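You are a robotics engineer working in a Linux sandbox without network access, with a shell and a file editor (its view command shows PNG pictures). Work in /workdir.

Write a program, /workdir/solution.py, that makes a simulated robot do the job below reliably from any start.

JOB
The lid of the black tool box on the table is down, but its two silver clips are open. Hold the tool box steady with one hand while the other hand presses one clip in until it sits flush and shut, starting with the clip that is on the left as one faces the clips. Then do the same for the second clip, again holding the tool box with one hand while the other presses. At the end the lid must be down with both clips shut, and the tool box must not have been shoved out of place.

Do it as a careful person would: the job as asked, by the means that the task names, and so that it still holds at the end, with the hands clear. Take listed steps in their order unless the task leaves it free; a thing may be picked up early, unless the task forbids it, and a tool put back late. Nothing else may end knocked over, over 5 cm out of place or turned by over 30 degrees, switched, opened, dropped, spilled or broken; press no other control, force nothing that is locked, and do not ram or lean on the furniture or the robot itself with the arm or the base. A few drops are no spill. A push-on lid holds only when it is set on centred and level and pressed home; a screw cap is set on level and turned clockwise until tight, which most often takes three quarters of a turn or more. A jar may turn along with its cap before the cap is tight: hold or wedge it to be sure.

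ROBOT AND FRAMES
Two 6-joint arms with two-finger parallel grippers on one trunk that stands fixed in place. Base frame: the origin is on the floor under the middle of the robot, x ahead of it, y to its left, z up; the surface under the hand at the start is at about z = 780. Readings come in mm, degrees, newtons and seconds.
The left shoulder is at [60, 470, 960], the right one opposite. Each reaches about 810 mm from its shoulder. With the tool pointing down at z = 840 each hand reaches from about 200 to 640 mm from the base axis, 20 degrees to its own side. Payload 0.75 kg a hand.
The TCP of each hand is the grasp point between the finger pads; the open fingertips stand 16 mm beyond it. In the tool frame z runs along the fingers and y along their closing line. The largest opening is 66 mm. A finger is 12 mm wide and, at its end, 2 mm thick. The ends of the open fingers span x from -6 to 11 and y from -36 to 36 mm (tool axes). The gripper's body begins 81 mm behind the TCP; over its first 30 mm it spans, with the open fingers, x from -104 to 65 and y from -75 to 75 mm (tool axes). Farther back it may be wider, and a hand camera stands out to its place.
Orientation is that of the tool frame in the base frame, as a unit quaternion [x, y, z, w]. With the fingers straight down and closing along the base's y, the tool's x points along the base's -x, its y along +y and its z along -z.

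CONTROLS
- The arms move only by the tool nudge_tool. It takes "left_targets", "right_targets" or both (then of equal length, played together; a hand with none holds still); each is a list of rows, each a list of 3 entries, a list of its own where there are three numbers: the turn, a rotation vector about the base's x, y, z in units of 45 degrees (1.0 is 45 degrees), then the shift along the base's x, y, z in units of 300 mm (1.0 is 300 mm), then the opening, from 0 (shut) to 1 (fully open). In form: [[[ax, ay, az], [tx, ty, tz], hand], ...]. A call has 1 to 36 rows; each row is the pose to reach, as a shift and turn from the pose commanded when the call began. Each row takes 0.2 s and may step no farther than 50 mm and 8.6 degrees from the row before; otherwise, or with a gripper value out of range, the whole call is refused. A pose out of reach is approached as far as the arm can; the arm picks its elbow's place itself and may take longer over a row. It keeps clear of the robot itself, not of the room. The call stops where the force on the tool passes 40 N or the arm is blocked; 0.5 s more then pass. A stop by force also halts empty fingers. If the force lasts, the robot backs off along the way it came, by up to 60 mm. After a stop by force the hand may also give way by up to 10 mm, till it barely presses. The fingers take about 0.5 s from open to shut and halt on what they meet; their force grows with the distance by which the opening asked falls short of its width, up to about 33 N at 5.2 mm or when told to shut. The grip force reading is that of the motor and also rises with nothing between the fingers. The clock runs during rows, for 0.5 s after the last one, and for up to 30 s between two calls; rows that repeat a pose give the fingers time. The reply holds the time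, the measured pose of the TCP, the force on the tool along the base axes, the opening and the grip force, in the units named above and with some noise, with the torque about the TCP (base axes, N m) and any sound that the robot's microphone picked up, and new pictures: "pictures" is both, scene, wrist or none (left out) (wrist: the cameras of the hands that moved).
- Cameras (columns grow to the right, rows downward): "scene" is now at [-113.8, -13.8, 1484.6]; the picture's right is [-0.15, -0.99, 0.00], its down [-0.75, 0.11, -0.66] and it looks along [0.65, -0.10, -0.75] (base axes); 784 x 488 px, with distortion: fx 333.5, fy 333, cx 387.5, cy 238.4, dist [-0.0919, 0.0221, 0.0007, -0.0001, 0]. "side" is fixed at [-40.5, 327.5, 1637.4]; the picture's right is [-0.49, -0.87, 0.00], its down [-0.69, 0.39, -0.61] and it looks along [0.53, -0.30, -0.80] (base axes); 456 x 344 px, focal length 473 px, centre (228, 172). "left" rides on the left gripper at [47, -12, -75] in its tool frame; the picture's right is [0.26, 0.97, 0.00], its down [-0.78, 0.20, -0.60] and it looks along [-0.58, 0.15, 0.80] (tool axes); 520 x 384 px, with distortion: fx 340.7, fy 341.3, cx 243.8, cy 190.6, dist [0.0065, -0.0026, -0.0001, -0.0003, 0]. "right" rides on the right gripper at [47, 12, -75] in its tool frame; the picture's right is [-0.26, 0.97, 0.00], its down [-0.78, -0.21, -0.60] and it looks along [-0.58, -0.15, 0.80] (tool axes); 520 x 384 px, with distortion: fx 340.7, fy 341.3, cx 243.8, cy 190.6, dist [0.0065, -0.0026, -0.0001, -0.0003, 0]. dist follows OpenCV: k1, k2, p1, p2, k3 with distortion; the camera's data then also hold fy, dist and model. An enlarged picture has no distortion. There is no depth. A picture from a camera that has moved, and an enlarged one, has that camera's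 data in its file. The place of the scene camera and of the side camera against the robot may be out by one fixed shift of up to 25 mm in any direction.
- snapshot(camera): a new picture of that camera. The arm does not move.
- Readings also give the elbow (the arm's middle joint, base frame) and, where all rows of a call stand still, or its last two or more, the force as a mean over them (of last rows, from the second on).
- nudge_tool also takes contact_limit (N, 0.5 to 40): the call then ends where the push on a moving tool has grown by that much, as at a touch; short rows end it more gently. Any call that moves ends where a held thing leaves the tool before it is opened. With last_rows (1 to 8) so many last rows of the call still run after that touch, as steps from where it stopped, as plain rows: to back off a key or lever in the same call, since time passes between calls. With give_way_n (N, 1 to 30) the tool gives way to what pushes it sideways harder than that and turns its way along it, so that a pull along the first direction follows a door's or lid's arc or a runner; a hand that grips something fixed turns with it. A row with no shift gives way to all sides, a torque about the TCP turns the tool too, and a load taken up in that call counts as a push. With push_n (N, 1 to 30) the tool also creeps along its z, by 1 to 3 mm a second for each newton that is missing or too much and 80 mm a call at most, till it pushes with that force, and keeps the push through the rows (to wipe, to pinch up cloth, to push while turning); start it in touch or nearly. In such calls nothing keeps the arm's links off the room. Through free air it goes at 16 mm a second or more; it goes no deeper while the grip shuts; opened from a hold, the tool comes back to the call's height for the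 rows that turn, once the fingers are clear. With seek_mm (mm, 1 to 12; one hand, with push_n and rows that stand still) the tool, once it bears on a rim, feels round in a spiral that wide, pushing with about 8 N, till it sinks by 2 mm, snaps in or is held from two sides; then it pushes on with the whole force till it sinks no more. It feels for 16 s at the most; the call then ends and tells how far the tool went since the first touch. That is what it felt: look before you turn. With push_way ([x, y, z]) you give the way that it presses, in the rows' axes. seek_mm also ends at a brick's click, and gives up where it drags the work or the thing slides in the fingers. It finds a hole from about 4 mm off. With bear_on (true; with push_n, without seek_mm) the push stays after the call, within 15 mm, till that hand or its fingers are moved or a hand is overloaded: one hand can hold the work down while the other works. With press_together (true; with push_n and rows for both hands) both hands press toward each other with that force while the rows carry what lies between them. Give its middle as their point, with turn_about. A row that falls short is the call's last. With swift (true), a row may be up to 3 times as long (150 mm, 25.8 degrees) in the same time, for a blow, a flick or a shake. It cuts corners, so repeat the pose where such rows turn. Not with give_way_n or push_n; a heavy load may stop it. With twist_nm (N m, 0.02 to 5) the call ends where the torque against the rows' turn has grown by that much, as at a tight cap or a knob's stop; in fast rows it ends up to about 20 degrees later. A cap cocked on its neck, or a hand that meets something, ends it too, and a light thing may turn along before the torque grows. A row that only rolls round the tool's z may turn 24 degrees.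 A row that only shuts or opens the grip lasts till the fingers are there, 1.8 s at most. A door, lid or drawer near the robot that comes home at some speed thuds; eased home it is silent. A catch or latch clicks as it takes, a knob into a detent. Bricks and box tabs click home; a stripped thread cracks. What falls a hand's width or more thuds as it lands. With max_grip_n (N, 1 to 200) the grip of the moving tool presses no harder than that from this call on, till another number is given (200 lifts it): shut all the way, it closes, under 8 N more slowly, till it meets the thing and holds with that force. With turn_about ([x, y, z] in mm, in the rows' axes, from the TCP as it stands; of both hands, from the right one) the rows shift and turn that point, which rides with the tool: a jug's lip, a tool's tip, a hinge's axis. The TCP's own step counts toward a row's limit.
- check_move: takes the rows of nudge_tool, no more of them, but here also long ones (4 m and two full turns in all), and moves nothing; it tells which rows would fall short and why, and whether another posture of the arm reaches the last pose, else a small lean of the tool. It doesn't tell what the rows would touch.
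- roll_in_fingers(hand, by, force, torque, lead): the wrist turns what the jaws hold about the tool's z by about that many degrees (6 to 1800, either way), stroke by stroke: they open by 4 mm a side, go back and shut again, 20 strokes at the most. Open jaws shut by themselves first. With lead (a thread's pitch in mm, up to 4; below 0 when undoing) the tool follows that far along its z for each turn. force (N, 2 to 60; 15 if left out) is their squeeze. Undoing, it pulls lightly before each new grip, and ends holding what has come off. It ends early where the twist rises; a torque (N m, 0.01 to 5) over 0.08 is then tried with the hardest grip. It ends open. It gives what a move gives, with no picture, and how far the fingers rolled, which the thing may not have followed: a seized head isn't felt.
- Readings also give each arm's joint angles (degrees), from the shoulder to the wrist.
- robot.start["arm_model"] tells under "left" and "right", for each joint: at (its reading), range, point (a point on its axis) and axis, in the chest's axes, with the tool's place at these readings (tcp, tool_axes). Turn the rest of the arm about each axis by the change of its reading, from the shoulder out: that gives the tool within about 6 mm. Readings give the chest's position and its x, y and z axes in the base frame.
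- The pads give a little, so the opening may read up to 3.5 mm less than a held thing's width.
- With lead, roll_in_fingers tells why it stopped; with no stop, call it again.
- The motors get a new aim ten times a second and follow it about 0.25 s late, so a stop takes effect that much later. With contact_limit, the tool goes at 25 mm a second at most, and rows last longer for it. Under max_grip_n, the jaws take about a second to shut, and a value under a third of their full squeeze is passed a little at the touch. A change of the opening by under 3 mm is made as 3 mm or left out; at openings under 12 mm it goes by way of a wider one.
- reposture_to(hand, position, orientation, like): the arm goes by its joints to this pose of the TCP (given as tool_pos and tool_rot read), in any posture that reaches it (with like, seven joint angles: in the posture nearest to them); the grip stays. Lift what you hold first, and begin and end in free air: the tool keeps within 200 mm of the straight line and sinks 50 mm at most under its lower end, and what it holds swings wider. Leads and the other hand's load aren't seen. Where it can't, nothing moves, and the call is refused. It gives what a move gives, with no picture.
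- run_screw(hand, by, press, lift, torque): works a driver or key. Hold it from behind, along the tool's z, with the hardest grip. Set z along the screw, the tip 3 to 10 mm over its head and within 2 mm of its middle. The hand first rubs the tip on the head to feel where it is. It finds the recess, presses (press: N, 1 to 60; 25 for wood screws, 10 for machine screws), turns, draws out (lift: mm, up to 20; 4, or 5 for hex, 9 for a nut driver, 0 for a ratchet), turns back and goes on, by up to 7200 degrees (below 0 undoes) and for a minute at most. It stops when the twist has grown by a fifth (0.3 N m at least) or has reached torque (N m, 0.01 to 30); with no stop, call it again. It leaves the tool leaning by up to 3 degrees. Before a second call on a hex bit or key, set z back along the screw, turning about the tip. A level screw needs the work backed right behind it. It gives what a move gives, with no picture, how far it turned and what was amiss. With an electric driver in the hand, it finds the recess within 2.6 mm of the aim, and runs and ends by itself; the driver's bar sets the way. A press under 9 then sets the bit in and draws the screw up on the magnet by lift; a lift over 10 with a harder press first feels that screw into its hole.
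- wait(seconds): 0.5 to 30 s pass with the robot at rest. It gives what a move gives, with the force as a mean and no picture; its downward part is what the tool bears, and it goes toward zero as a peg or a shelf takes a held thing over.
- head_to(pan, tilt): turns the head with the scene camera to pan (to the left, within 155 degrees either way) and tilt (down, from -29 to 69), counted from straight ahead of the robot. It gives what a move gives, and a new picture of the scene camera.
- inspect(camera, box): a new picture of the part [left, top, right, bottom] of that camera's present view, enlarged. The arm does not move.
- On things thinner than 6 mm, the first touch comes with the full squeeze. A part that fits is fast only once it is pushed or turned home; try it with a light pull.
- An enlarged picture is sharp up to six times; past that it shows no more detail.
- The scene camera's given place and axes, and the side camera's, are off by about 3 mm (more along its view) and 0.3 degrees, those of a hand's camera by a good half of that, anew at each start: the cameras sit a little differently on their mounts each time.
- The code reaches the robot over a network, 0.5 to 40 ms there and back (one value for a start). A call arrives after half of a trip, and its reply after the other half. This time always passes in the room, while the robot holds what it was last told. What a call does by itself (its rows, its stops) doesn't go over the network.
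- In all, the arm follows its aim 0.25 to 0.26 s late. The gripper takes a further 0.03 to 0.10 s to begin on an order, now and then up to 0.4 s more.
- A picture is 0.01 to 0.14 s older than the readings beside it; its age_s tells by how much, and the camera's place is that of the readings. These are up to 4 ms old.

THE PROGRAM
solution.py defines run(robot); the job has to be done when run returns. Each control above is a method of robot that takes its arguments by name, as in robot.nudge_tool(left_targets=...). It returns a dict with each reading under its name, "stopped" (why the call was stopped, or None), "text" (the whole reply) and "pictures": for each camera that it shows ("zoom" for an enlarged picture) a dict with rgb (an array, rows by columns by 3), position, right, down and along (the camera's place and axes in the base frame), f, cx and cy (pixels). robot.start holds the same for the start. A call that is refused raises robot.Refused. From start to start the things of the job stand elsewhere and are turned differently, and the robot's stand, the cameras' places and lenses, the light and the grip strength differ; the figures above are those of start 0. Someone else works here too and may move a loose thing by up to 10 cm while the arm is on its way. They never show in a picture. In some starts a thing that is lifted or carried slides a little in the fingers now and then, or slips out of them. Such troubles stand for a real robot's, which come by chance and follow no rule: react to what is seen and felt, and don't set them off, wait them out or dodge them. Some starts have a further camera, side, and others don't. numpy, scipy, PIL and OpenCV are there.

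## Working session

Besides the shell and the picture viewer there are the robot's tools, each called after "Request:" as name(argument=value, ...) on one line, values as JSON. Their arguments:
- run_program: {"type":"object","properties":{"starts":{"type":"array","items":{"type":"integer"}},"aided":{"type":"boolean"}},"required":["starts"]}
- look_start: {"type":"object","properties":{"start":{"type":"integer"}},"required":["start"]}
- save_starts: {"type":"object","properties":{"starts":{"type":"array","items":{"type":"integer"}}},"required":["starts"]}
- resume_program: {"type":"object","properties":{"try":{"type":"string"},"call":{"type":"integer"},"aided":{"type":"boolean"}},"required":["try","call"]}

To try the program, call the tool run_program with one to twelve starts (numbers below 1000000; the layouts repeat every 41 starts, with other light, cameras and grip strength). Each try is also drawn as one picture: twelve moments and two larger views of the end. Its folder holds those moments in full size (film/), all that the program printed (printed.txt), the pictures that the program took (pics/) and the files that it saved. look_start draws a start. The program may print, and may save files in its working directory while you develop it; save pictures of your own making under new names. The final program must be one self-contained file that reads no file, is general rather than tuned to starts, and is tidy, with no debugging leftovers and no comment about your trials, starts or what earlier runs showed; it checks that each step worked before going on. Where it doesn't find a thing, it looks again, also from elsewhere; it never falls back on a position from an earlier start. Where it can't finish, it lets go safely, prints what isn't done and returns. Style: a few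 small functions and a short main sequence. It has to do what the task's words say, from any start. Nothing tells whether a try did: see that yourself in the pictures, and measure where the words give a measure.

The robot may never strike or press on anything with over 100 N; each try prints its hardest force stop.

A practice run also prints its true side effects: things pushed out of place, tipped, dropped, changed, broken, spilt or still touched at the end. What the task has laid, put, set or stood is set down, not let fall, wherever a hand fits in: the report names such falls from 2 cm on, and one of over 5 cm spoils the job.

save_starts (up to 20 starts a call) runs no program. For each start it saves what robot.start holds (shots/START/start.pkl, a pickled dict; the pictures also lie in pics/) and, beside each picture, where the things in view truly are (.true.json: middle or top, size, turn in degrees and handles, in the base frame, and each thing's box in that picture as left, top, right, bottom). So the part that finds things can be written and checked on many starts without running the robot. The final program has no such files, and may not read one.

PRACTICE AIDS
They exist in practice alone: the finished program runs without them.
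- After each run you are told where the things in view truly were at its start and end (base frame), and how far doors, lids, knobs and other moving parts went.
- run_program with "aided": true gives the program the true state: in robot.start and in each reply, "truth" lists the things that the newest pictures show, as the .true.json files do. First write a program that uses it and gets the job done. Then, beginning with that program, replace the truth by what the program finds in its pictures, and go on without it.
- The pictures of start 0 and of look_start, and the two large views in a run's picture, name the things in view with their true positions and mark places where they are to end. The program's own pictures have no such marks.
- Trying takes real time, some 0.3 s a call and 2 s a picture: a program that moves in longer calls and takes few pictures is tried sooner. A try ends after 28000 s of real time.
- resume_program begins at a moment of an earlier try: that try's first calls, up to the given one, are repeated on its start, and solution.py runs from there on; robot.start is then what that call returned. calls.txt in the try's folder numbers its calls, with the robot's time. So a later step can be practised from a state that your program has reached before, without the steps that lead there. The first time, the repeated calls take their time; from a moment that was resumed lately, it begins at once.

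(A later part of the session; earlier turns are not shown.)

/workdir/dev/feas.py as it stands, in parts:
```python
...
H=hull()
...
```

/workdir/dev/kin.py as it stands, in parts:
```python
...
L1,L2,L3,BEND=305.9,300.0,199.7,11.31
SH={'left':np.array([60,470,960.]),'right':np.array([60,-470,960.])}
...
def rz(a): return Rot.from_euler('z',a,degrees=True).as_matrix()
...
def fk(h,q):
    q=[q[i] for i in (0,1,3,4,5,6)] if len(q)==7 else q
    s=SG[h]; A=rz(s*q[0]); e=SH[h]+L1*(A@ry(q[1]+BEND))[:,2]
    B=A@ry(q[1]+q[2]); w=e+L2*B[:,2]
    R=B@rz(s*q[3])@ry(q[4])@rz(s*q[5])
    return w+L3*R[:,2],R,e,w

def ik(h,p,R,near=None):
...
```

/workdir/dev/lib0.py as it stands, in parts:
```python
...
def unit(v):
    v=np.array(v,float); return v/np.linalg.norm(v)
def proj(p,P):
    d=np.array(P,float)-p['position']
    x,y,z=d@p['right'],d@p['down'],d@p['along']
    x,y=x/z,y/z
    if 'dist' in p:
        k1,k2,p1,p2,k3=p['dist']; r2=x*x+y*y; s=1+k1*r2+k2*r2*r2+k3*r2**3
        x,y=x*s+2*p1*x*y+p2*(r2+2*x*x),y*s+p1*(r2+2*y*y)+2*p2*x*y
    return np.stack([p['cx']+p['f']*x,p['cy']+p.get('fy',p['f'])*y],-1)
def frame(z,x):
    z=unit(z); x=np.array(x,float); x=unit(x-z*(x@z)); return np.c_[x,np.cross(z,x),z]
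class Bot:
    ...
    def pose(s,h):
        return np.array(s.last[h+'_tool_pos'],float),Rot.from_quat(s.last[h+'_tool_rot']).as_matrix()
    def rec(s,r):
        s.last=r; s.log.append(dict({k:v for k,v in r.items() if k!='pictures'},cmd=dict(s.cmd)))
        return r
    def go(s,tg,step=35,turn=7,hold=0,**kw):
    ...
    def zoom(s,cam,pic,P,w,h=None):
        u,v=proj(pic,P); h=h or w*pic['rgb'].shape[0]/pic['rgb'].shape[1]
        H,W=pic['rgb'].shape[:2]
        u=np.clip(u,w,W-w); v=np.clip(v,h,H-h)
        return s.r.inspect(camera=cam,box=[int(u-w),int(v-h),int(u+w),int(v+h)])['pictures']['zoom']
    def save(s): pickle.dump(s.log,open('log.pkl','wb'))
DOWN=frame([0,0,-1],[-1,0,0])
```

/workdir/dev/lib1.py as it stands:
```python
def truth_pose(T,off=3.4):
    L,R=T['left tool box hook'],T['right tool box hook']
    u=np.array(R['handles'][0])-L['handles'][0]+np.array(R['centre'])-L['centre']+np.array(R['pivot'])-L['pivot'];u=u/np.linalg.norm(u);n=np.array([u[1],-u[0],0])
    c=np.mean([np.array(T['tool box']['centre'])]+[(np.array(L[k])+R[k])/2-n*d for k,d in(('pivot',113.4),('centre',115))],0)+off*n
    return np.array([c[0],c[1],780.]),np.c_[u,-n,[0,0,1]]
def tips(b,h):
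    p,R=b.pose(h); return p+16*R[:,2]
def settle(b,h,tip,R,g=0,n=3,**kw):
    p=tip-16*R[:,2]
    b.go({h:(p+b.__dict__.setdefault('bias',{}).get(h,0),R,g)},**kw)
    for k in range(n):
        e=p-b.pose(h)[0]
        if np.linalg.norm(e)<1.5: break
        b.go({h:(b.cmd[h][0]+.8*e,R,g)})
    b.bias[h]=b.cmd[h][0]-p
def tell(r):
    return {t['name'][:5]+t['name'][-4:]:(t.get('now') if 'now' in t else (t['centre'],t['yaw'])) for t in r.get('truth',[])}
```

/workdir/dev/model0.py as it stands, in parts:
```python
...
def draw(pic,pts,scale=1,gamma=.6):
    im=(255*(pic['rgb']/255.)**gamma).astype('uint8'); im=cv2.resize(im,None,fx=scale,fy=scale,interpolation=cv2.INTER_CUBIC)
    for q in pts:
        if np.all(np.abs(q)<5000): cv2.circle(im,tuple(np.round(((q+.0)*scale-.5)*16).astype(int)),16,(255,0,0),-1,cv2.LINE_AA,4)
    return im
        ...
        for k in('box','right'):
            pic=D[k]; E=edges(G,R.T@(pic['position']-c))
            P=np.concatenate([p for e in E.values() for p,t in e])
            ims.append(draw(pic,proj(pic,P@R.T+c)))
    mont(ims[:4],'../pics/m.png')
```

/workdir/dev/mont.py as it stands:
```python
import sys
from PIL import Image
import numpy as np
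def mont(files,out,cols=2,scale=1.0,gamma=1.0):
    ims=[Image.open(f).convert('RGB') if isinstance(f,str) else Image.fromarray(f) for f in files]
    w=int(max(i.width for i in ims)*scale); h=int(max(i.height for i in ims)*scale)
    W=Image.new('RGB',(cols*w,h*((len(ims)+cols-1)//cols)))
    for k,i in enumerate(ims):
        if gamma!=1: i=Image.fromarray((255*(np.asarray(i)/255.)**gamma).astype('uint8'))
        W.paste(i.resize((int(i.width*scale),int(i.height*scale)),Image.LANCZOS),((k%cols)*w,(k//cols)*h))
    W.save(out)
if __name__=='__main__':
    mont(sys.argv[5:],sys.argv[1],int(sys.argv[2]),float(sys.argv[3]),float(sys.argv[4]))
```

View /workdir/pics/m.png

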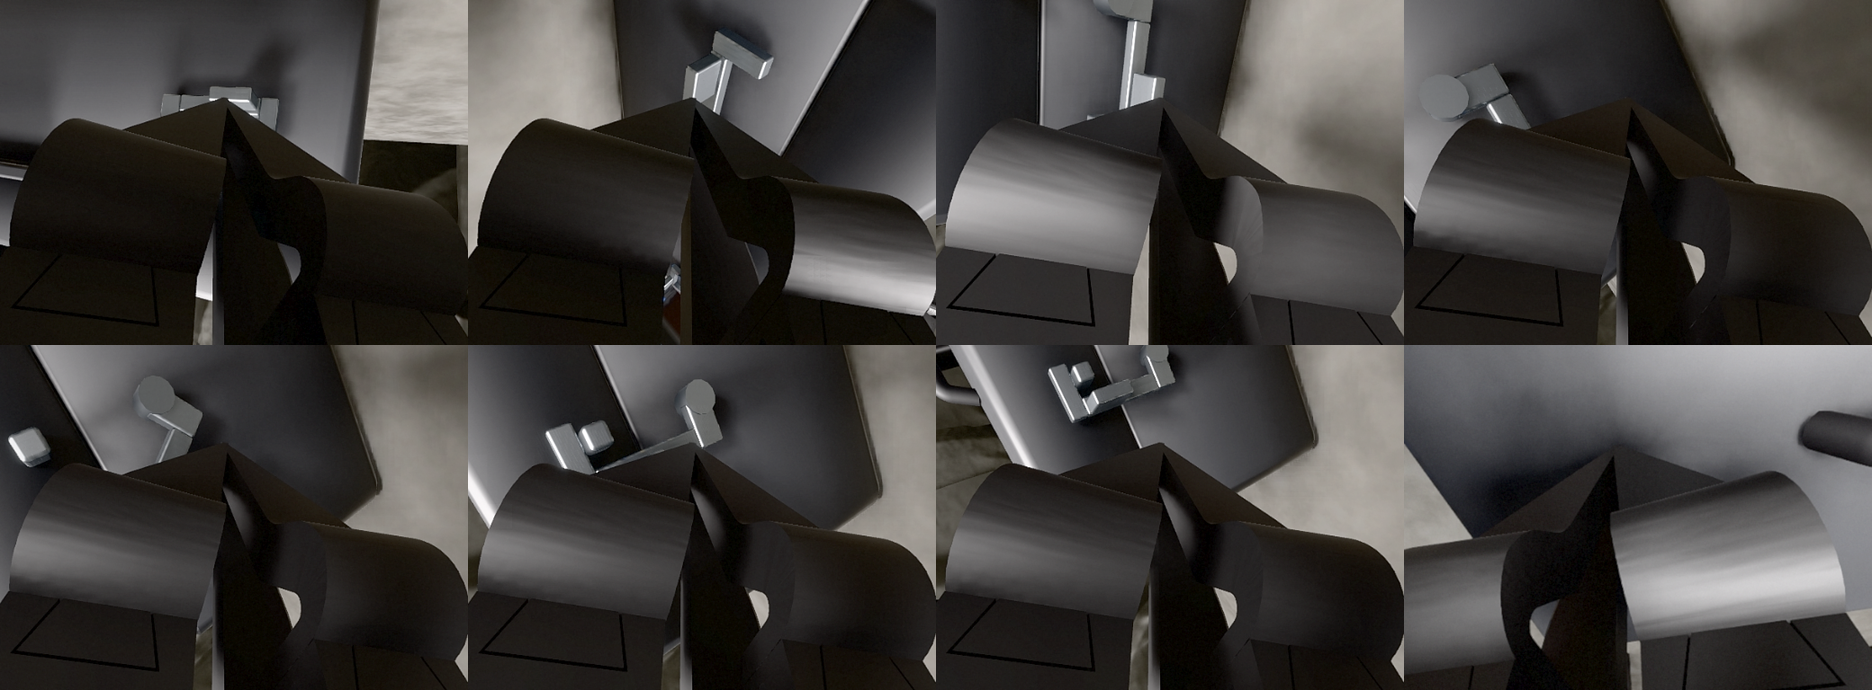

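```bash
cd /workdir/dev; cat > e5.py <<'E'
def run(robot):
    b=Bot(robot)
    T={t['name']:t for t in robot.start['truth']}; c,B=truth_pose(T); W=lambda *p:c+B@np.array(p,float)
    sc=robot.start['pictures']['scene']
    R=frame([0,0,-1],[0,-1,0])
    b.go({'left':(np.array([260,350,1120.]),DOWN,0),'right':(W(0,0,290),R,1)})
    pics=[robot.snapshot(camera='right')['pictures']['right']]
    settle(b,'right',W(0,0,220),R,1)
    settle(b,'right',W(0,0,186),R,1,step=10)
    pics.append(robot.snapshot(camera='right')['pictures']['right'])
    r=b.go({'right':(*b.cmd['right'],0)},hold=3,pictures='wrist'); print(tell(r),r['right_grip_width'],r['right_grip_force'],r['right_wrist_force'])
    pics.append(r['pictures']['right'])
    pics.append(b.zoom('scene',sc,W(0,0,200),62))
    p=b.cmd['right'][0]
    for a in (8,16,24,32,40,24,8,-8,-16,0):
        r=b.go({'right':(p,rz(a)@R,0)},turn=3,hold=1,pictures='wrist'); print(a,np.degrees(Rot.from_matrix(b.pose('right')[1]@R.T).as_rotvec()),tell(r),r['right_grip_width'],r['right_wrist_force'],r['right_moment'])
        if a==40: pics.append(r['pictures']['right']); pics.append(b.zoom('scene',sc,W(0,0,200),62))
    for d in (10,20,30,40,0):
        r=b.go({'right':(p+[0,-d,0],R,0)},step=5,hold=1,pictures='wrist'); print(d,b.pose('right')[0]-p,tell(r),r['right_grip_width'],r['right_wrist_force'],r['right_moment'])
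    for d in (10,20,30,40,0):
        r=b.go({'right':(p+[-d,0,0],R,0)},step=5,hold=1,pictures='wrist'); print(d,b.pose('right')[0]-p,tell(r),r['right_grip_width'],r['right_wrist_force'],r['right_moment'])
    pickle.dump(pics,open('pics.pkl','wb'))
    b.save()
E
sed -i "s/for t in r.get('truth',\[\])}/for t in r.get('truth',[]) if 'tool box' in t['name']}/" lib1.py
cat lib0.py kin.py lib1.py e5.py > ../solution.py
```

```text
(no output)
```

Request:
run_program(starts=[19], aided=true)

```text
start 19: the program ran to its end; ended at 41 s after 34 calls; force stops 0; side effects: none; picture: runs/008_start19/film.png
truly, at the start (base frame, mm): tool box middle [508.0, -82.0, 842.0], turned -90.0 degrees; left tool box hook middle [393.0, 50.0, 870.0], turned to 90.0 degrees (shut 0.0, open 90.0); right tool box hook middle [393.0, -214.0, 870.0], turned to 90.0 degrees (shut 0.0, open 90.0); tool box lid middle [503.0, -82.0, 946.0], turned to -0.0 degrees (shut 0.0, open 105.0)
truly, at the end (base frame, mm): tool box middle [510.0, -81.0, 842.0], turned -90.0 degrees; left tool box hook middle [395.0, 50.0, 870.0], turned to 90.0 degrees (shut 0.0, open 90.0); right tool box hook middle [396.0, -214.0, 870.0], turned to 90.0 degrees (shut 0.0, open 90.0); tool box lid middle [505.0, -81.0, 946.0], turned to -0.0 degrees (shut 0.0, open 105.0); letter m middle [861.0, -138.0, 810.0], turned -98.0 degrees
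truly, parts that move: left tool box hook turns from 0 (shut) to 90 (open) degrees: 90 at the start, 90 to 90 on the way, 90 at the end; right tool box hook turns from 0 (shut) to 90 (open) degrees: 90 at the start, 90 to 90 on the way, 90 at the end; tool box lid turns from 0 (shut) to 105 (open) degrees: -0 at the start, -0 to -0 on the way, -0 at the end
 90.0, 'tool  lid': -0.0} 0.0 [-6.3, -6.1, -7.7] [0.25, -0.42, 0.06]
8 [ -1.14   2.12 -23.67] {'tool  box': ([510.0, -81.0, 842.0], -90.0), 'left hook': 90.0, 'righthook': 90.0, 'tool  lid': -0.0} 0.0 [20.2, 18.0, 6.6] [-0.37, 0.25, 0.04]
-8 [ -0.74   1.41 -39.79] {'tool  box': ([510.0, -81.0, 842.0], -90.0), 'left hook': 90.0, 'righthook': 90.0, 'tool  lid': -0.0} 0.0 [-6.9, -6.4, -5.7] [0.21, -0.36, 0.03]
-16 [ -1.42   1.42 -47.9 ] {'tool  box': ([510.0, -81.0, 842.0], -90.0), 'left hook': 90.0, 'righthook': 90.0, 'tool  lid': -0.0} 0.0 [-5.9, -5.7, -7.5] [0.22, -0.44, -0.01]
0 [ -0.25   1.07 -32.51] {'tool  box': ([510.0, -81.0, 842.0], -90.0), 'left hook': 90.0, 'righthook': 90.0, 'tool  lid': -0.0} 0.0 [-15.9, -15.1, -5.3] [0.2, -0.37, -0.07]
10 [-247.63 -119.28   16.22] {'tool  box': ([510.0, -81.0, 842.0], -90.0), 'left hook': 90.0, 'righthook': 90.0, 'tool  lid': -0.0} 0.0 [23.1, 23.1, 7.9] [-0.3, 0.31, 0.01]
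20 [-247.83 -130.28   16.02] {'tool  box': ([510.0, -81.0, 842.0], -90.0), 'left hook': 90.0, 'righthook': 90.0, 'tool  lid': -0.0} 0.0 [17.1, 14.3, 2.9] [-0.01, 0.17, 0.0]
30 [-248.43 -139.88   16.02] {'tool  box': ([510.0, -81.0, 842.0], -90.0), 'left hook': 90.0, 'righthook': 90.0, 'tool  lid': -0.0} 0.0 [22.6, 20.0, 6.5] [-0.11, 0.23, -0.01]
40 [-247.93 -149.58   16.12] {'tool  box': ([510.0, -81.0, 842.0], -90.0), 'left hook': 90.0, 'righthook': 90.0, 'tool  lid': -0.0} 0.0 [23.8, 19.6, 6.6] [-0.29, 0.3, -0.03]
0 [-245.03 -114.98   31.42] {'tool  box': ([510.0, -81.0, 842.0], -90.0), 'left hook': 90.0, 'righthook': 90.0, 'tool  lid': -0.0} 0.0 [-17.6, -16.3, -5.8] [0.35, -0.32, 0.03]
10 [-253.23 -115.28   15.82] {'tool  box': ([510.0, -81.0, 842.0], -90.0), 'left hook': 90.0, 'righthook': 90.0, 'tool  lid': -0.0} 0.0 [25.5, 20.9, 8.3] [-0.28, 0.33, 0.1]
20 [-263.43 -115.58   15.82] {'tool  box': ([510.0, -81.0, 842.0], -90.0), 'left hook': 90.0, 'righthook': 90.0, 'tool  lid': -0.0} 0.0 [24.1, 20.3, 8.0] [-0.33, 0.32, 0.02]
30 [-274.83 -113.88   15.72] {'tool  box': ([510.0, -81.0, 842.0], -90.0), 'left hook': 90.0, 'righthook': 90.0, 'tool  lid': -0.0} 0.0 [22.7, 20.8, 6.7] [-0.35, 0.29, 0.02]
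40 [-283.73 -115.28   15.92] {'tool  box': ([510.0, -81.0, 842.0], -90.0), 'left hook': 90.0, 'righthook': 90.0, 'tool  lid': -0.0} 0.0 [22.4, 19.6, 5.5] [-0.37, 0.27, 0.05]
0 [-247.63 -112.48   31.12] {'tool  box': ([510.0, -81.0, 842.0], -90.0), 'left hook': 90.0, 'righthook': 90.0, 'tool  lid': -0.0} 0.0 [-18.0, -15.4, -5.8] [0.21, -0.41, -0.1]
```

```bash
cd /workdir; head -c 700 runs/008_start19/printed.txt; python3 - <<'E'
import pickle,glob,sys
sys.path.insert(0,'dev')
for r in pickle.load(open('runs/008_start19/log.pkl','rb'))[:5]:
    print(r['time_s'],r['right_tool_pos'],r['right_joint angles'],r['cmd']['right'][0],r['stopped'],r['left_tool_pos'])
    for l in r['text'].split('\n'):
        if not any(l.startswith(k) for k in('time','left','right','chest','head')): print(r['time_s'],l)
E
```

```text
{'tool  box': ([510.0, -81.0, 842.0], -90.0), 'left hook': 90.0, 'righthook': 90.0, 'tool  lid': -0.0} 0.0 26.3 [-2.2, -1.4, 3.4]
8 [ -1.22   2.04 -24.08] {'tool  box': ([510.0, -81.0, 842.0], -90.0), 'left hook': 90.0, 'righthook': 90.0, 'tool  lid': -0.0} 0.0 [16.8, 13.4, 4.2] [-0.22, 0.34, -0.04]
16 [ -0.57   1.71 -16.26] {'tool  box': ([510.0, -81.0, 842.0], -90.0), 'left hook': 90.0, 'righthook': 90.0, 'tool  lid': -0.0} 0.0 [10.4, 9.6, 5.1] [-0.37, 0.25, -0.06]
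24 [-0.81  2.11 -8.27] {'tool  box': ([510.0, -81.0, 842.0], -90.0), 'left hook': 90.0, 'righthook': 90.0, 'tool  lid': -0.0} 0.0 [12.3, 10.8, 2.6] [-0.3, 0.28, -0.09]
32 [-0.65  2.11 -0.32] {'tool  box': ([510.0, -81.0, 842.0],2.4 [432.4, -115.6, 1077.3] [43.3, 45.5, 0.0, 14.7, 0.9, 120.4, -14.0] [ 504.73333333  -82.         1070.        ] None [291.8, 252.5, 1093.8]
3.4 [433.5, -114.3, 1005.6] [43.2, 37.0, 0.0, 45.0, 1.0, 100.7, -14.6] [ 504.73333333  -82.         1016.        ] None [291.5, 253.1, 1093.7]
4.4 [460.9, -103.3, 1025.1] [42.1, 51.9, 0.0, 13.2, 1.0, 115.4, -15.3] [ 561.72  -56.16 1024.32] None [291.4, 253.3, 1093.6]
5.1 [461.0, -103.3, 1025.1] [42.1, 52.2, 0.0, 12.5, 1.0, 115.7, -15.3] [ 596.78666667  -39.12       1017.04      ] None [291.3, 253.5, 1093.5]
5.8 [461.3, -103.6, 1024.7] [42.0, 52.5, 0.0, 12.1, 1.0, 115.9, -15.4] [ 631.77333333  -22.08       1009.76      ] None [291.2, 253.6, 1093.5]
```

```bash
cd /workdir/dev; cat >> lib1.py <<'E'
def ikp(h,p,R): return ik(h,p,R)[0]
def jgo(b,tg,g,deg=4,**kw):
    q0={h:ikp(h,*b.cmd[h]) for h in tg}; q1={h:ikp(h,*tg[h]) for h in tg}
    for h in tg: assert np.linalg.norm(tg[h][0]-L3*tg[h][1][:,2]-SH[h])<602,('reach',h,np.linalg.norm(tg[h][0]-L3*tg[h][1][:,2]-SH[h]))
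    n=int(max(np.ceil(max(np.abs(q1[h]-q0[h]).sum()/7,np.abs(q1[h]-q0[h])[:3].sum()/3.5)) for h in tg))+1
    for k0 in range(0,n,36):
        a={}
        for h in tg:
            P=[fk(h,q0[h]+(q1[h]-q0[h])*k/n)[:2] for k in range(k0+1,min(n,k0+36)+1)]
            a[h+'_targets']=[[(np.degrees(Rot.from_matrix(R@b.cmd[h][1].T).as_rotvec())/45).tolist(),((p-b.cmd[h][0])/300).tolist(),g] for p,R in P]
            b.cmd[h]=P[-1]
        r=b.rec(b.r.nudge_tool(**a,**kw))
        if r['stopped']: print('STOP',r['stopped'])
    return r
E
cat > e5.py <<'E'
def run(robot):
    b=Bot(robot)
    T={t['name']:t for t in robot.start['truth']}; c,B=truth_pose(T); W=lambda *p:c+B@np.array(p,float)
    sc=robot.start['pictures']['scene']
    z=unit([0.15,.65,-.75]); y=unit(np.cross(z,[0,1,0])); R=frame(z,[0,-1,0])
    b.go({'left':(np.array([260,350,1120.]),DOWN,0)})
    jgo(b,{'right':(W(0,0,230)-60*z,R)},.6)
    pics=[robot.snapshot(camera='right')['pictures']['right']]
    settle(b,'right',W(0,0,200)-20*z,R,.6)
    settle(b,'right',W(0,0,200)+16*z,R,.6,step=10)
    pics.append(robot.snapshot(camera='right')['pictures']['right'])
    r=b.go({'right':(*b.cmd['right'],0)},hold=3,pictures='wrist'); print(tell(r),r['right_grip_width'],r['right_grip_force'],r['right_wrist_force'])
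    pics.append(r['pictures']['right'])
    pics.append(b.zoom('scene',sc,W(0,0,200),62))
    p=b.cmd['right'][0]
    def say(a,r): print(a,b.pose('right')[0]-p,np.degrees(Rot.from_matrix(b.pose('right')[1]@R.T).as_rotvec()),tell(r).get('tool  box'),tell(r).get('tool  lid'),r['right_grip_width'],r['right_wrist_force'],r['right_moment'])
    for a in (-8,-16,-24,-32,-40,-24,-8,8,16,0):
        r=b.go({'right':(p,rz(a)@R,0)},turn=3,hold=1,pictures='wrist'); say(a,r)
        if a==-40: pics.append(r['pictures']['right']); pics.append(b.zoom('scene',sc,W(0,0,200),62))
    for d in (10,20,30,40,0):
        r=b.go({'right':(p+[0,-d,0],R,0)},step=5,hold=1,pictures='wrist'); say(d,r)
    for d in (10,20,30,40,0):
        r=b.go({'right':(p+[-d,0,0],R,0)},step=5,hold=1,pictures='wrist'); say(d,r)
    pickle.dump(pics,open('pics.pkl','wb'))
    b.save()
E
cat lib0.py kin.py lib1.py e5.py > ../solution.py
```

```text
(no output)
```

Request:
run_program(starts=[19], aided=true)

```text
start 19: the program ran to its end; ended at 46 s after 33 calls; force stops 0; side effects: tool box lid is still touched; picture: runs/009_start19/film.png
truly, at the start (base frame, mm): tool box middle [508.0, -82.0, 842.0], turned -90.0 degrees; left tool box hook middle [393.0, 50.0, 870.0], turned to 90.0 degrees (shut 0.0, open 90.0); right tool box hook middle [393.0, -214.0, 870.0], turned to 90.0 degrees (shut 0.0, open 90.0); tool box lid middle [503.0, -82.0, 946.0], turned to -0.0 degrees (shut 0.0, open 105.0)
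truly, at the end (base frame, mm): tool box middle [496.0, -73.0, 842.0], turned -89.0 degrees; left tool box hook middle [379.0, 58.0, 870.0], turned to 90.0 degrees (shut 0.0, open 90.0); right tool box hook middle [382.0, -206.0, 870.0], turned to 90.0 degrees (shut 0.0, open 90.0); tool box lid middle [490.0, -73.0, 946.0], turned to -0.0 degrees (shut 0.0, open 105.0); letter m middle [861.0, -138.0, 810.0], turned -98.0 degrees
truly, parts that move: left tool box hook turns from 0 (shut) to 90 (open) degrees: 90 at the start, 90 to 90 on the way, 90 at the end; right tool box hook turns from 0 (shut) to 90 (open) degrees: 90 at the start, 90 to 90 on the way, 90 at the end; tool box lid turns from 0 (shut) to 105 (open) degrees: -0 at the start, -0 to -0 on the way, -0 at the end
0.0} 10.5 33.3 [10.0, 3.6, 9.0]
-8 [ 1.48 -1.97  3.18] [ 0.31  0.06 -6.37] ([508.0, -82.0, 842.0], -90.0) -0.0 10.9 [13.1, 3.3, 10.4] [-0.02, 0.87, 1.09]
-16 [ 1.38 -2.57  3.58] [ -0.43  -1.32 -13.03] ([508.0, -82.0, 842.0], -90.0) -0.0 13.6 [11.8, 3.5, 9.8] [-0.16, 0.57, 1.41]
-24 [ 1.68 -3.17  4.58] [ -0.86  -2.09 -20.32] ([508.0, -82.0, 842.0], -90.0) -0.0 16.8 [9.7, 1.6, 11.1] [-0.41, 0.47, 1.49]
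-32 [ 1.38 -3.97  4.98] [ -1.47  -2.73 -27.75] ([508.0, -81.0, 842.0], -90.0) -0.0 20.4 [6.6, -1.2, 13.2] [-0.59, 0.52, 1.56]
-40 [ 1.08 -2.97  5.68] [ -1.57  -3.5  -35.09] ([508.0, -81.0, 842.0], -90.0) -0.0 24.3 [2.0, -3.9, 9.6] [-0.46, 0.08, 1.63]
-24 [ 1.38 -3.57  6.78] [  0.13  -1.83 -21.71] ([508.0, -81.0, 842.0], -90.0) -0.0 17.3 [-9.9, -7.5, 2.6] [-0.39, -0.48, 0.49]
-8 [ 1.28 -3.07  5.48] [ 0.15 -0.31 -7.04] ([508.0, -81.0, 842.0], -90.0) -0.0 11.7 [-11.5, -7.1, 1.6] [-0.1, -0.57, -0.07]
8 [ 2.78 -3.77  5.48] [1.1  1.8  5.98] ([508.0, -81.0, 842.0], -90.0) -0.0 11.7 [-11.6, -6.5, 1.5] [0.08, -0.42, -1.07]
16 [ 2.38 -3.77  5.08] [ 0.92  2.92 13.18] ([508.0, -81.0, 842.0], -90.0) -0.0 15.0 [-16.8, -7.3, 1.4] [0.04, -0.32, -1.55]
0 [ 2.68 -3.67  2.98] [0.75 1.35 0.57] ([508.0, -81.0, 842.0], -90.0) -0.0 10.5 [12.3, 2.2, 10.5] [-0.1, 0.63, 0.44]
10 [ 1.18 -5.37  3.18] [1.21 1.12 0.09] ([507.0, -82.0, 842.0], -90.0) -0.0 10.4 [22.7, 17.3, 8.4] [-0.42, 0.47, 0.24]
20 [ -2.32 -10.67   3.28] [1.44 1.26 0.43] ([503.0, -87.0, 842.0], -90.0) -0.0 10.4 [18.8, 17.6, 9.1] [-0.31, 0.31, 0.02]
30 [ -4.32 -17.07   2.98] [1.47 1.38 0.82] ([501.0, -93.0, 842.0], -90.0) -0.0 10.4 [15.9, 19.7, 6.2] [-0.16, -0.1, -0.24]
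40 [ -5.92 -25.97   3.08] [1.57 1.43 0.94] ([500.0, -102.0, 842.0], -91.0) -0.0 10.4 [11.6, 16.9, 6.9] [-0.19, -0.21, -0.35]
0 [  3.28 -12.47   3.18] [-0.05  1.07 -0.14] ([509.0, -90.0, 842.0], -91.0) -0.0 10.4 [-16.2, -17.4, 3.6] [0.02, 0.49, 0.26]
10 [  2.98 -12.37   3.28] [ 0.39  0.47 -1.27] ([509.0, -89.0, 842.0], -91.0) -0.0 10.4 [21.8, 3.6, 10.7] [-0.53, 0.63, 0.42]
20 [ -5.42 -10.67   3.08] [ 0.66  0.42 -1.35] ([501.0, -87.0, 842.0], -90.0) -0.0 10.4 [24.4, 5.8, 9.9] [-0.52, 0.55, 0.33]
30 [-16.82  -9.87   3.18] [ 0.87  0.41 -1.33] ([489.0, -86.0, 842.0], -89.0) -0.0 10.4 [24.2, 7.9, 10.6] [-0.49, 0.58, 0.39]
40 [-26.82  -8.87   2.98] [ 0.75  0.47 -1.24] ([480.0, -85.0, 842.0], -89.0) -0.0 10.4 [23.8, 8.0, 8.9] [-0.49, 0.54, 0.41]
0 [-9.82  4.23  2.98] [0.47 1.59 1.32] ([496.0, -73.0, 842.0], -89.0) -0.0 10.4 [-23.9, -11.6, 2.0] [0.28, -0.24, -0.29]
```

```bash
cd /workdir/dev; cat > e6.py <<'E'
def run(robot):
    b=Bot(robot)
    T={t['name']:t for t in robot.start['truth']}; c,B=truth_pose(T); W=lambda *p:c+B@np.array(p,float)
    P={'left':W(-160,-40,178),'right':W(160,40,178)}
    R={'left':frame([.25,-.25,-.9],[-1,0,0]),'right':frame([.2,.1,-.9],[-1,0,0])}
    jgo(b,{h:(P[h]-70*R[h][:,2],R[h]) for h in P},0)
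    b.go({h:(P[h]-25*R[h][:,2],R[h],0) for h in P})
    def say(a,r): print(a,[(tips(b,h)-P[h]) for h in P],tell(r).get('tool  box'),r['left_wrist_force'],r['right_wrist_force'],r['stopped'])
    still=[[[0,0,0],[0,0,0],0]]*8
    r=b.rec(robot.nudge_tool(left_targets=still,right_targets=still,push_n=15,pictures='wrist')); say('push',r)
    for N,a in ((15,-10),(15,-10),(25,-10),(25,10),(25,10),(25,10),(10,10),(10,-10)):
        rows={h+'_targets':[[[0,0,0],((rz(a*k/10)-np.eye(3))@(tips(b,h)-c)/300).tolist(),0] for k in list(range(1,11))+[10]] for h in P}
        r=b.rec(robot.nudge_tool(**rows,push_n=N,pictures='wrist')); say((N,a),r)
    b.save()
E
cat lib0.py kin.py lib1.py e6.py > ../solution.py
```

```text
(no output)
```

Request:
run_program(starts=[19], aided=true)

```text
start 19: the program ran to its end; ended at 26 s after 11 calls; force stops 2, the hardest at 40 N; side effects: tool box lid is still touched; picture: runs/010_start19/film.png
truly, at the start (base frame, mm): tool box middle [508.0, -82.0, 842.0], turned -90.0 degrees; left tool box hook middle [393.0, 50.0, 870.0], turned to 90.0 degrees (shut 0.0, open 90.0); right tool box hook middle [393.0, -214.0, 870.0], turned to 90.0 degrees (shut 0.0, open 90.0); tool box lid middle [503.0, -82.0, 946.0], turned to -0.0 degrees (shut 0.0, open 105.0)
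truly, at the end (base frame, mm): tool box middle [522.0, -86.0, 842.0], turned -87.0 degrees; left tool box hook middle [399.0, 39.0, 870.0], turned to 90.0 degrees (shut 0.0, open 90.0); right tool box hook middle [414.0, -224.0, 870.0], turned to 90.0 degrees (shut 0.0, open 90.0); tool box lid middle [517.0, -86.0, 946.0], turned to -0.0 degrees (shut 0.0, open 105.0); letter m middle [861.0, -138.0, 810.0], turned -98.0 degrees; letter r middle [941.0, -354.0, 852.0], turned -101.0 degrees; letter a middle [940.0, -414.0, 852.0], turned -11.0 degrees; capital letter s middle [992.0, -368.0, 852.0], turned -105.0 degrees
truly, parts that move: left tool box hook turns from 0 (shut) to 90 (open) degrees: 90 at the start, 90 to 90 on the way, 90 at the end; right tool box hook turns from 0 (shut) to 90 (open) degrees: 90 at the start, 90 to 90 on the way, 90 at the end; tool box lid turns from 0 (shut) to 105 (open) degrees: -0 at the start, -0 to -0 on the way, -0 at the end
push [array([ 7.29, -5.77,  4.61]), array([0.41, 0.38, 3.2 ])] ([509.0, -82.0, 842.0], -90.0) [-16.9, 17.4, 13.8] [2.6, 1.7, 21.8] None
(15, -10) [array([ 30.18, -16.88,   4.78]), array([-14.  ,  -4.1 ,   3.52])] ([509.0, -82.0, 842.0], -90.0) [-24.7, 15.7, 15.6] [22.0, 6.4, 24.9] None
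(15, -10) [array([ 57.  , -22.5 ,   4.96]), array([-38.04,  -8.38,   3.67])] ([509.0, -82.0, 842.0], -90.0) [-28.6, 18.3, 16.9] [24.1, 5.2, 25.5] None
(25, -10) [array([ 64.38, -26.28,   5.89]), array([-40.45,  -8.45,   4.83])] ([509.0, -82.0, 842.0], -90.0) [19.9, -17.2, 9.0] [-12.0, -5.3, -4.3] stopped in row 3 (left hand): the force on the tool passed its limit at 40 N (the readings are from after the stop); the commanded pose is now the measured one
(25, 10) [array([ 70.06, -32.86,   5.67]), array([4.26, 3.33, 4.54])] ([513.0, -83.0, 842.0], -89.0) [7.1, 0.8, 27.3] [-25.0, -10.9, 23.1] None
(25, 10) [array([ 70.43, -34.14,   6.67]), array([17.77, 11.61,  5.46])] ([513.0, -83.0, 842.0], -89.0) [-8.8, 8.4, -3.8] [14.8, 7.8, 7.3] stopped in row 6 (right hand): the force on the tool passed its limit at 40 N (the readings are from after the stop); the commanded pose is now the measured one
(25, 10) [array([ 83.39, -49.91,   6.54]), array([65.18, 28.75,  5.69])] ([522.0, -86.0, 842.0], -87.0) [-20.2, 23.1, 18.7] [-25.5, -12.8, 18.6] None
(10, 10) [array([ 72.34, -44.02,   6.45]), array([82.35, 42.38,  5.64])] ([522.0, -86.0, 842.0], -87.0) [26.3, -15.4, 25.0] [-22.1, -14.0, 11.6] None
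(10, -10) [array([ 76.6 , -52.74,   6.61]), array([63.78, 32.29,  5.9 ])] ([522.0, -86.0, 842.0], -87.0) [-21.3, 21.3, 13.6] [21.2, 10.3, 22.0] None
```

```bash
cd /workdir/dev; cat > e7.py <<'E'
def run(robot):
    b=Bot(robot)
    T={t['name']:t for t in robot.start['truth']}; c,B=truth_pose(T); W=lambda *p:c+B@np.array(p,float)
    sc=robot.start['pictures']['scene']
    h='left'; o='right'
    z=B@unit([-.7,0,-.75]); R=frame(z,[0,0,-1])
    b.go({o:(np.array([240,-430,1170.]),DOWN,0)})
    jgo(b,{h:(W(0,0,230)-60*z,R)},.6)
    pics=[robot.snapshot(camera=h)['pictures'][h]]
    settle(b,h,W(0,0,200)-20*z,R,.6)
    settle(b,h,W(0,0,200)+18*z,R,.6,step=10)
    pics.append(robot.snapshot(camera=h)['pictures'][h])
    r=b.go({h:(*b.cmd[h],0)},hold=3,pictures='wrist')
    pics.append(r['pictures'][h])
    pics.append(b.zoom('scene',sc,W(0,0,200),62))
    p=b.cmd[h][0]
    def say(a,r): print(a,b.pose(h)[0]-p,np.degrees(Rot.from_matrix(b.pose(h)[1]@R.T).as_rotvec())[2].round(1),tell(r).get('tool  box'),tell(r).get('tool  lid'),r[h+'_grip_width'],r[h+'_wrist_force'],r[h+'_moment'][2])
    say(0,r)
    for a,d in ((16,0),(24,-35),(32,35),(40,-35),(42,0),(8,0),(0,35),(-8,-35),(-16,35),(-16,0)):
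        r=b.go({h:(p+d*B[:,1],rz(a)@R,0)},turn=3,step=8,hold=1,pictures='wrist'); say((a,d),r)
        if a==40: pics.append(r['pictures'][h]); pics.append(b.zoom('scene',sc,W(0,0,200),62))
    pickle.dump(pics,open('pics.pkl','wb'))
    b.save()
E
cat lib0.py kin.py lib1.py e7.py > ../solution.py
```

```text
(no output)
```

Request:
run_program(starts=[14], aided=true)

```text
start 14: the program ran to its end; ended at 40 s after 24 calls; force stops 0; side effects: tool box lid is still touched; picture: runs/011_start14/film.png
truly, at the start (base frame, mm): tool box middle [461.0, 31.0, 842.0], turned 71.0 degrees; left tool box hook middle [526.0, -131.0, 870.0], turned to 90.0 degrees (shut 0.0, open 90.0); right tool box hook middle [613.0, 118.0, 870.0], turned to 90.0 degrees (shut 0.0, open 90.0); tool box lid middle [466.0, 29.0, 946.0], turned to -0.0 degrees (shut 0.0, open 105.0)
truly, at the end (base frame, mm): tool box middle [442.0, 34.0, 842.0], turned 72.0 degrees; left tool box hook middle [510.0, -127.0, 870.0], turned to 90.0 degrees (shut 0.0, open 90.0); right tool box hook middle [593.0, 124.0, 870.0], turned to 90.0 degrees (shut 0.0, open 90.0); tool box lid middle [447.0, 33.0, 946.0], turned to -0.0 degrees (shut 0.0, open 105.0)
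truly, parts that move: left tool box hook turns from 0 (shut) to 90 (open) degrees: 90 at the start, 90 to 90 on the way, 90 at the end; right tool box hook turns from 0 (shut) to 90 (open) degrees: 90 at the start, 90 to 90 on the way, 90 at the end; tool box lid turns from 0 (shut) to 105 (open) degrees: -0 at the start, -0 to -0 on the way, -0 at the end
0 [0.86 3.38 2.27] -0.7 ([461.0, 31.0, 842.0], 71.0) -0.0 11.7 [9.4, -3.3, 8.4] -0.3
(16, 0) [-0.44  2.88  1.17] 12.9 ([461.0, 31.0, 842.0], 71.0) -0.0 15.9 [14.3, -4.9, 9.4] -1.12
(24, -35) [ 21.96 -13.92   1.47] 20.5 ([483.0, 14.0, 842.0], 78.0) -0.0 16.1 [-23.9, 16.7, 0.9] -0.7
(32, 35) [-24.04  16.18   2.37] 31.0 ([439.0, 42.0, 842.0], 92.0) -0.0 14.5 [19.8, -9.7, 6.7] -0.91
(40, -35) [ 24.06 -13.12   2.77] 37.7 ([487.0, 14.0, 842.0], 104.0) -0.0 12.0 [-23.5, 16.5, 0.6] -0.27
(42, 0) [6.06 0.28 3.27] 40.8 ([470.0, 26.0, 842.0], 107.0) -0.0 11.9 [21.9, -18.0, 8.1] -0.71
(8, 0) [ 2.16  5.08 -0.53] 10.6 ([465.0, 29.0, 842.0], 107.0) -0.0 20.8 [-20.0, 13.5, -0.3] 1.36
(0, 35) [-25.34  11.88  -1.43] 2.7 ([438.0, 35.0, 842.0], 100.0) -0.0 21.7 [23.3, -18.7, 6.9] 0.92
(-8, -35) [15.86 -4.72 -0.33] -5.5 ([476.0, 22.0, 842.0], 89.0) -0.0 20.1 [-16.2, 8.2, 0.0] 1.18
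(-16, 35) [-39.14  20.68  -2.43] -12.1 ([422.0, 45.0, 842.0], 77.0) -0.0 17.1 [27.1, -16.5, 8.4] 0.41
(-16, 0) [-17.04   8.08  -2.03] -14.1 ([442.0, 34.0, 842.0], 72.0) -0.0 15.2 [-30.1, 18.7, 0.3] 0.94
```

```bash
cd /workdir/dev
cat > ov.py <<'E'
from model0 import *
from feas import H
from mont import mont
import glob
from PIL import Image
log=pickle.load(open('../runs/004_start19/log.pkl','rb'))[1:]
Z=sorted(glob.glob('../runs/004_start19/pics/*zoom.png'))
ims=[]
for k in(1,2):
    d=json.load(open(Z[k].replace('png','json'))); pic={a:(np.array(v) if isinstance(v,list) else v) for a,v in d.items()}; pic['rgb']=np.array(Image.open(Z[k]).convert('RGB'))
    r=log[k]; R=Rot.from_quat(r['left_tool_rot']).as_matrix(); p=np.array(r['left_tool_pos'])+16*R[:,2]+[9.9,-10.5,-4.7]
    ims.append(draw(pic,proj(pic,H@R.T+p),1))
mont(ims,'../pics/m.png')
for i in range(0,31,4):
    s=pickle.load(open(f'../shots/{i}/start.pkl','rb'))
    for h in('left','right'):
        p=s['pictures'][h]; R=Rot.from_quat(s[h+'_tool_rot']).as_matrix()
        print(i,h,R.T@(p['position']-s[h+'_tool_pos']),R.T@p['along'],R.T@p['right'],p['f'],p['cx'],p['cy'],p['rgb'].shape,s['pictures']['scene']['rgb'].shape)
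E
python3 ov.py
```

```text
0 left [ 49.31 -12.3  -75.76] [-0.58  0.15  0.8 ] [0.25 0.97 0.  ] 340.7 243.8 190.6 (384, 520, 3) (488, 784, 3)
0 right [ 47.23  12.93 -76.05] [-0.58 -0.15  0.8 ] [-0.26  0.97  0.  ] 340.7 243.8 190.6 (384, 520, 3) (488, 784, 3)
4 left [ 47.16 -11.1  -75.58] [-0.58  0.15  0.8 ] [ 0.26  0.97 -0.  ] 340.7 243.8 190.6 (384, 520, 3) (488, 784, 3)
4 right [ 46.88  12.7  -75.68] [-0.57 -0.15  0.8 ] [-0.26  0.97  0.  ] 340.7 243.8 190.6 (384, 520, 3) (488, 784, 3)
8 left [ 48.55 -13.19 -75.62] [-0.58  0.15  0.8 ] [0.26 0.97 0.  ] 340.7 243.8 190.6 (384, 520, 3) (488, 784, 3)
8 right [ 47.58  12.98 -75.78] [-0.58 -0.15  0.8 ] [-0.25  0.97  0.  ] 340.7 243.8 190.6 (384, 520, 3) (488, 784, 3)
12 left [ 47.33 -10.69 -75.3 ] [-0.58  0.15  0.8 ] [ 0.26  0.97 -0.  ] 340.7 243.8 190.6 (384, 520, 3) (488, 784, 3)
12 right [ 47.13  12.64 -75.75] [-0.58 -0.15  0.8 ] [-0.26  0.97 -0.  ] 340.7 243.8 190.6 (384, 520, 3) (488, 784, 3)
16 left [ 47.78 -11.54 -75.54] [-0.58  0.15  0.8 ] [ 0.25  0.97 -0.  ] 340.7 243.8 190.6 (384, 520, 3) (488, 784, 3)
16 right [ 46.98  12.79 -75.62] [-0.58 -0.15  0.8 ] [-0.26  0.97 -0.  ] 340.7 243.8 190.6 (384, 520, 3) (488, 784, 3)
20 left [ 47.91 -14.24 -75.67] [-0.58  0.15  0.8 ] [0.26 0.97 0.  ] 340.7 243.8 190.6 (384, 520, 3) (488, 784, 3)
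20 right [ 47.38  12.53 -75.95] [-0.58 -0.15  0.8 ] [-0.26  0.97  0.  ] 340.7 243.8 190.6 (384, 520, 3) (488, 784, 3)
24 left [ 49.45 -12.04 -75.63] [-0.57  0.15  0.8 ] [ 0.26  0.97 -0.  ] 340.7 243.8 190.6 (384, 520, 3) (488, 784, 3)
24 right [ 47.38  13.04 -75.7 ] [-0.58 -0.16  0.8 ] [-0.26  0.97  0.  ] 340.7 243.8 190.6 (384, 520, 3) (488, 784, 3)
28 left [ 47.62 -14.14 -75.5 ] [-0.58  0.16  0.8 ] [ 0.26  0.97 -0.  ] 340.7 243.8 190.6 (384, 520, 3) (488, 784, 3)
28 right [ 47.64  12.33 -75.48] [-0.58 -0.15  0.8 ] [-0.25  0.97 -0.  ] 340.7 243.8 190.6 (384, 520, 3) (488, 784, 3)
```

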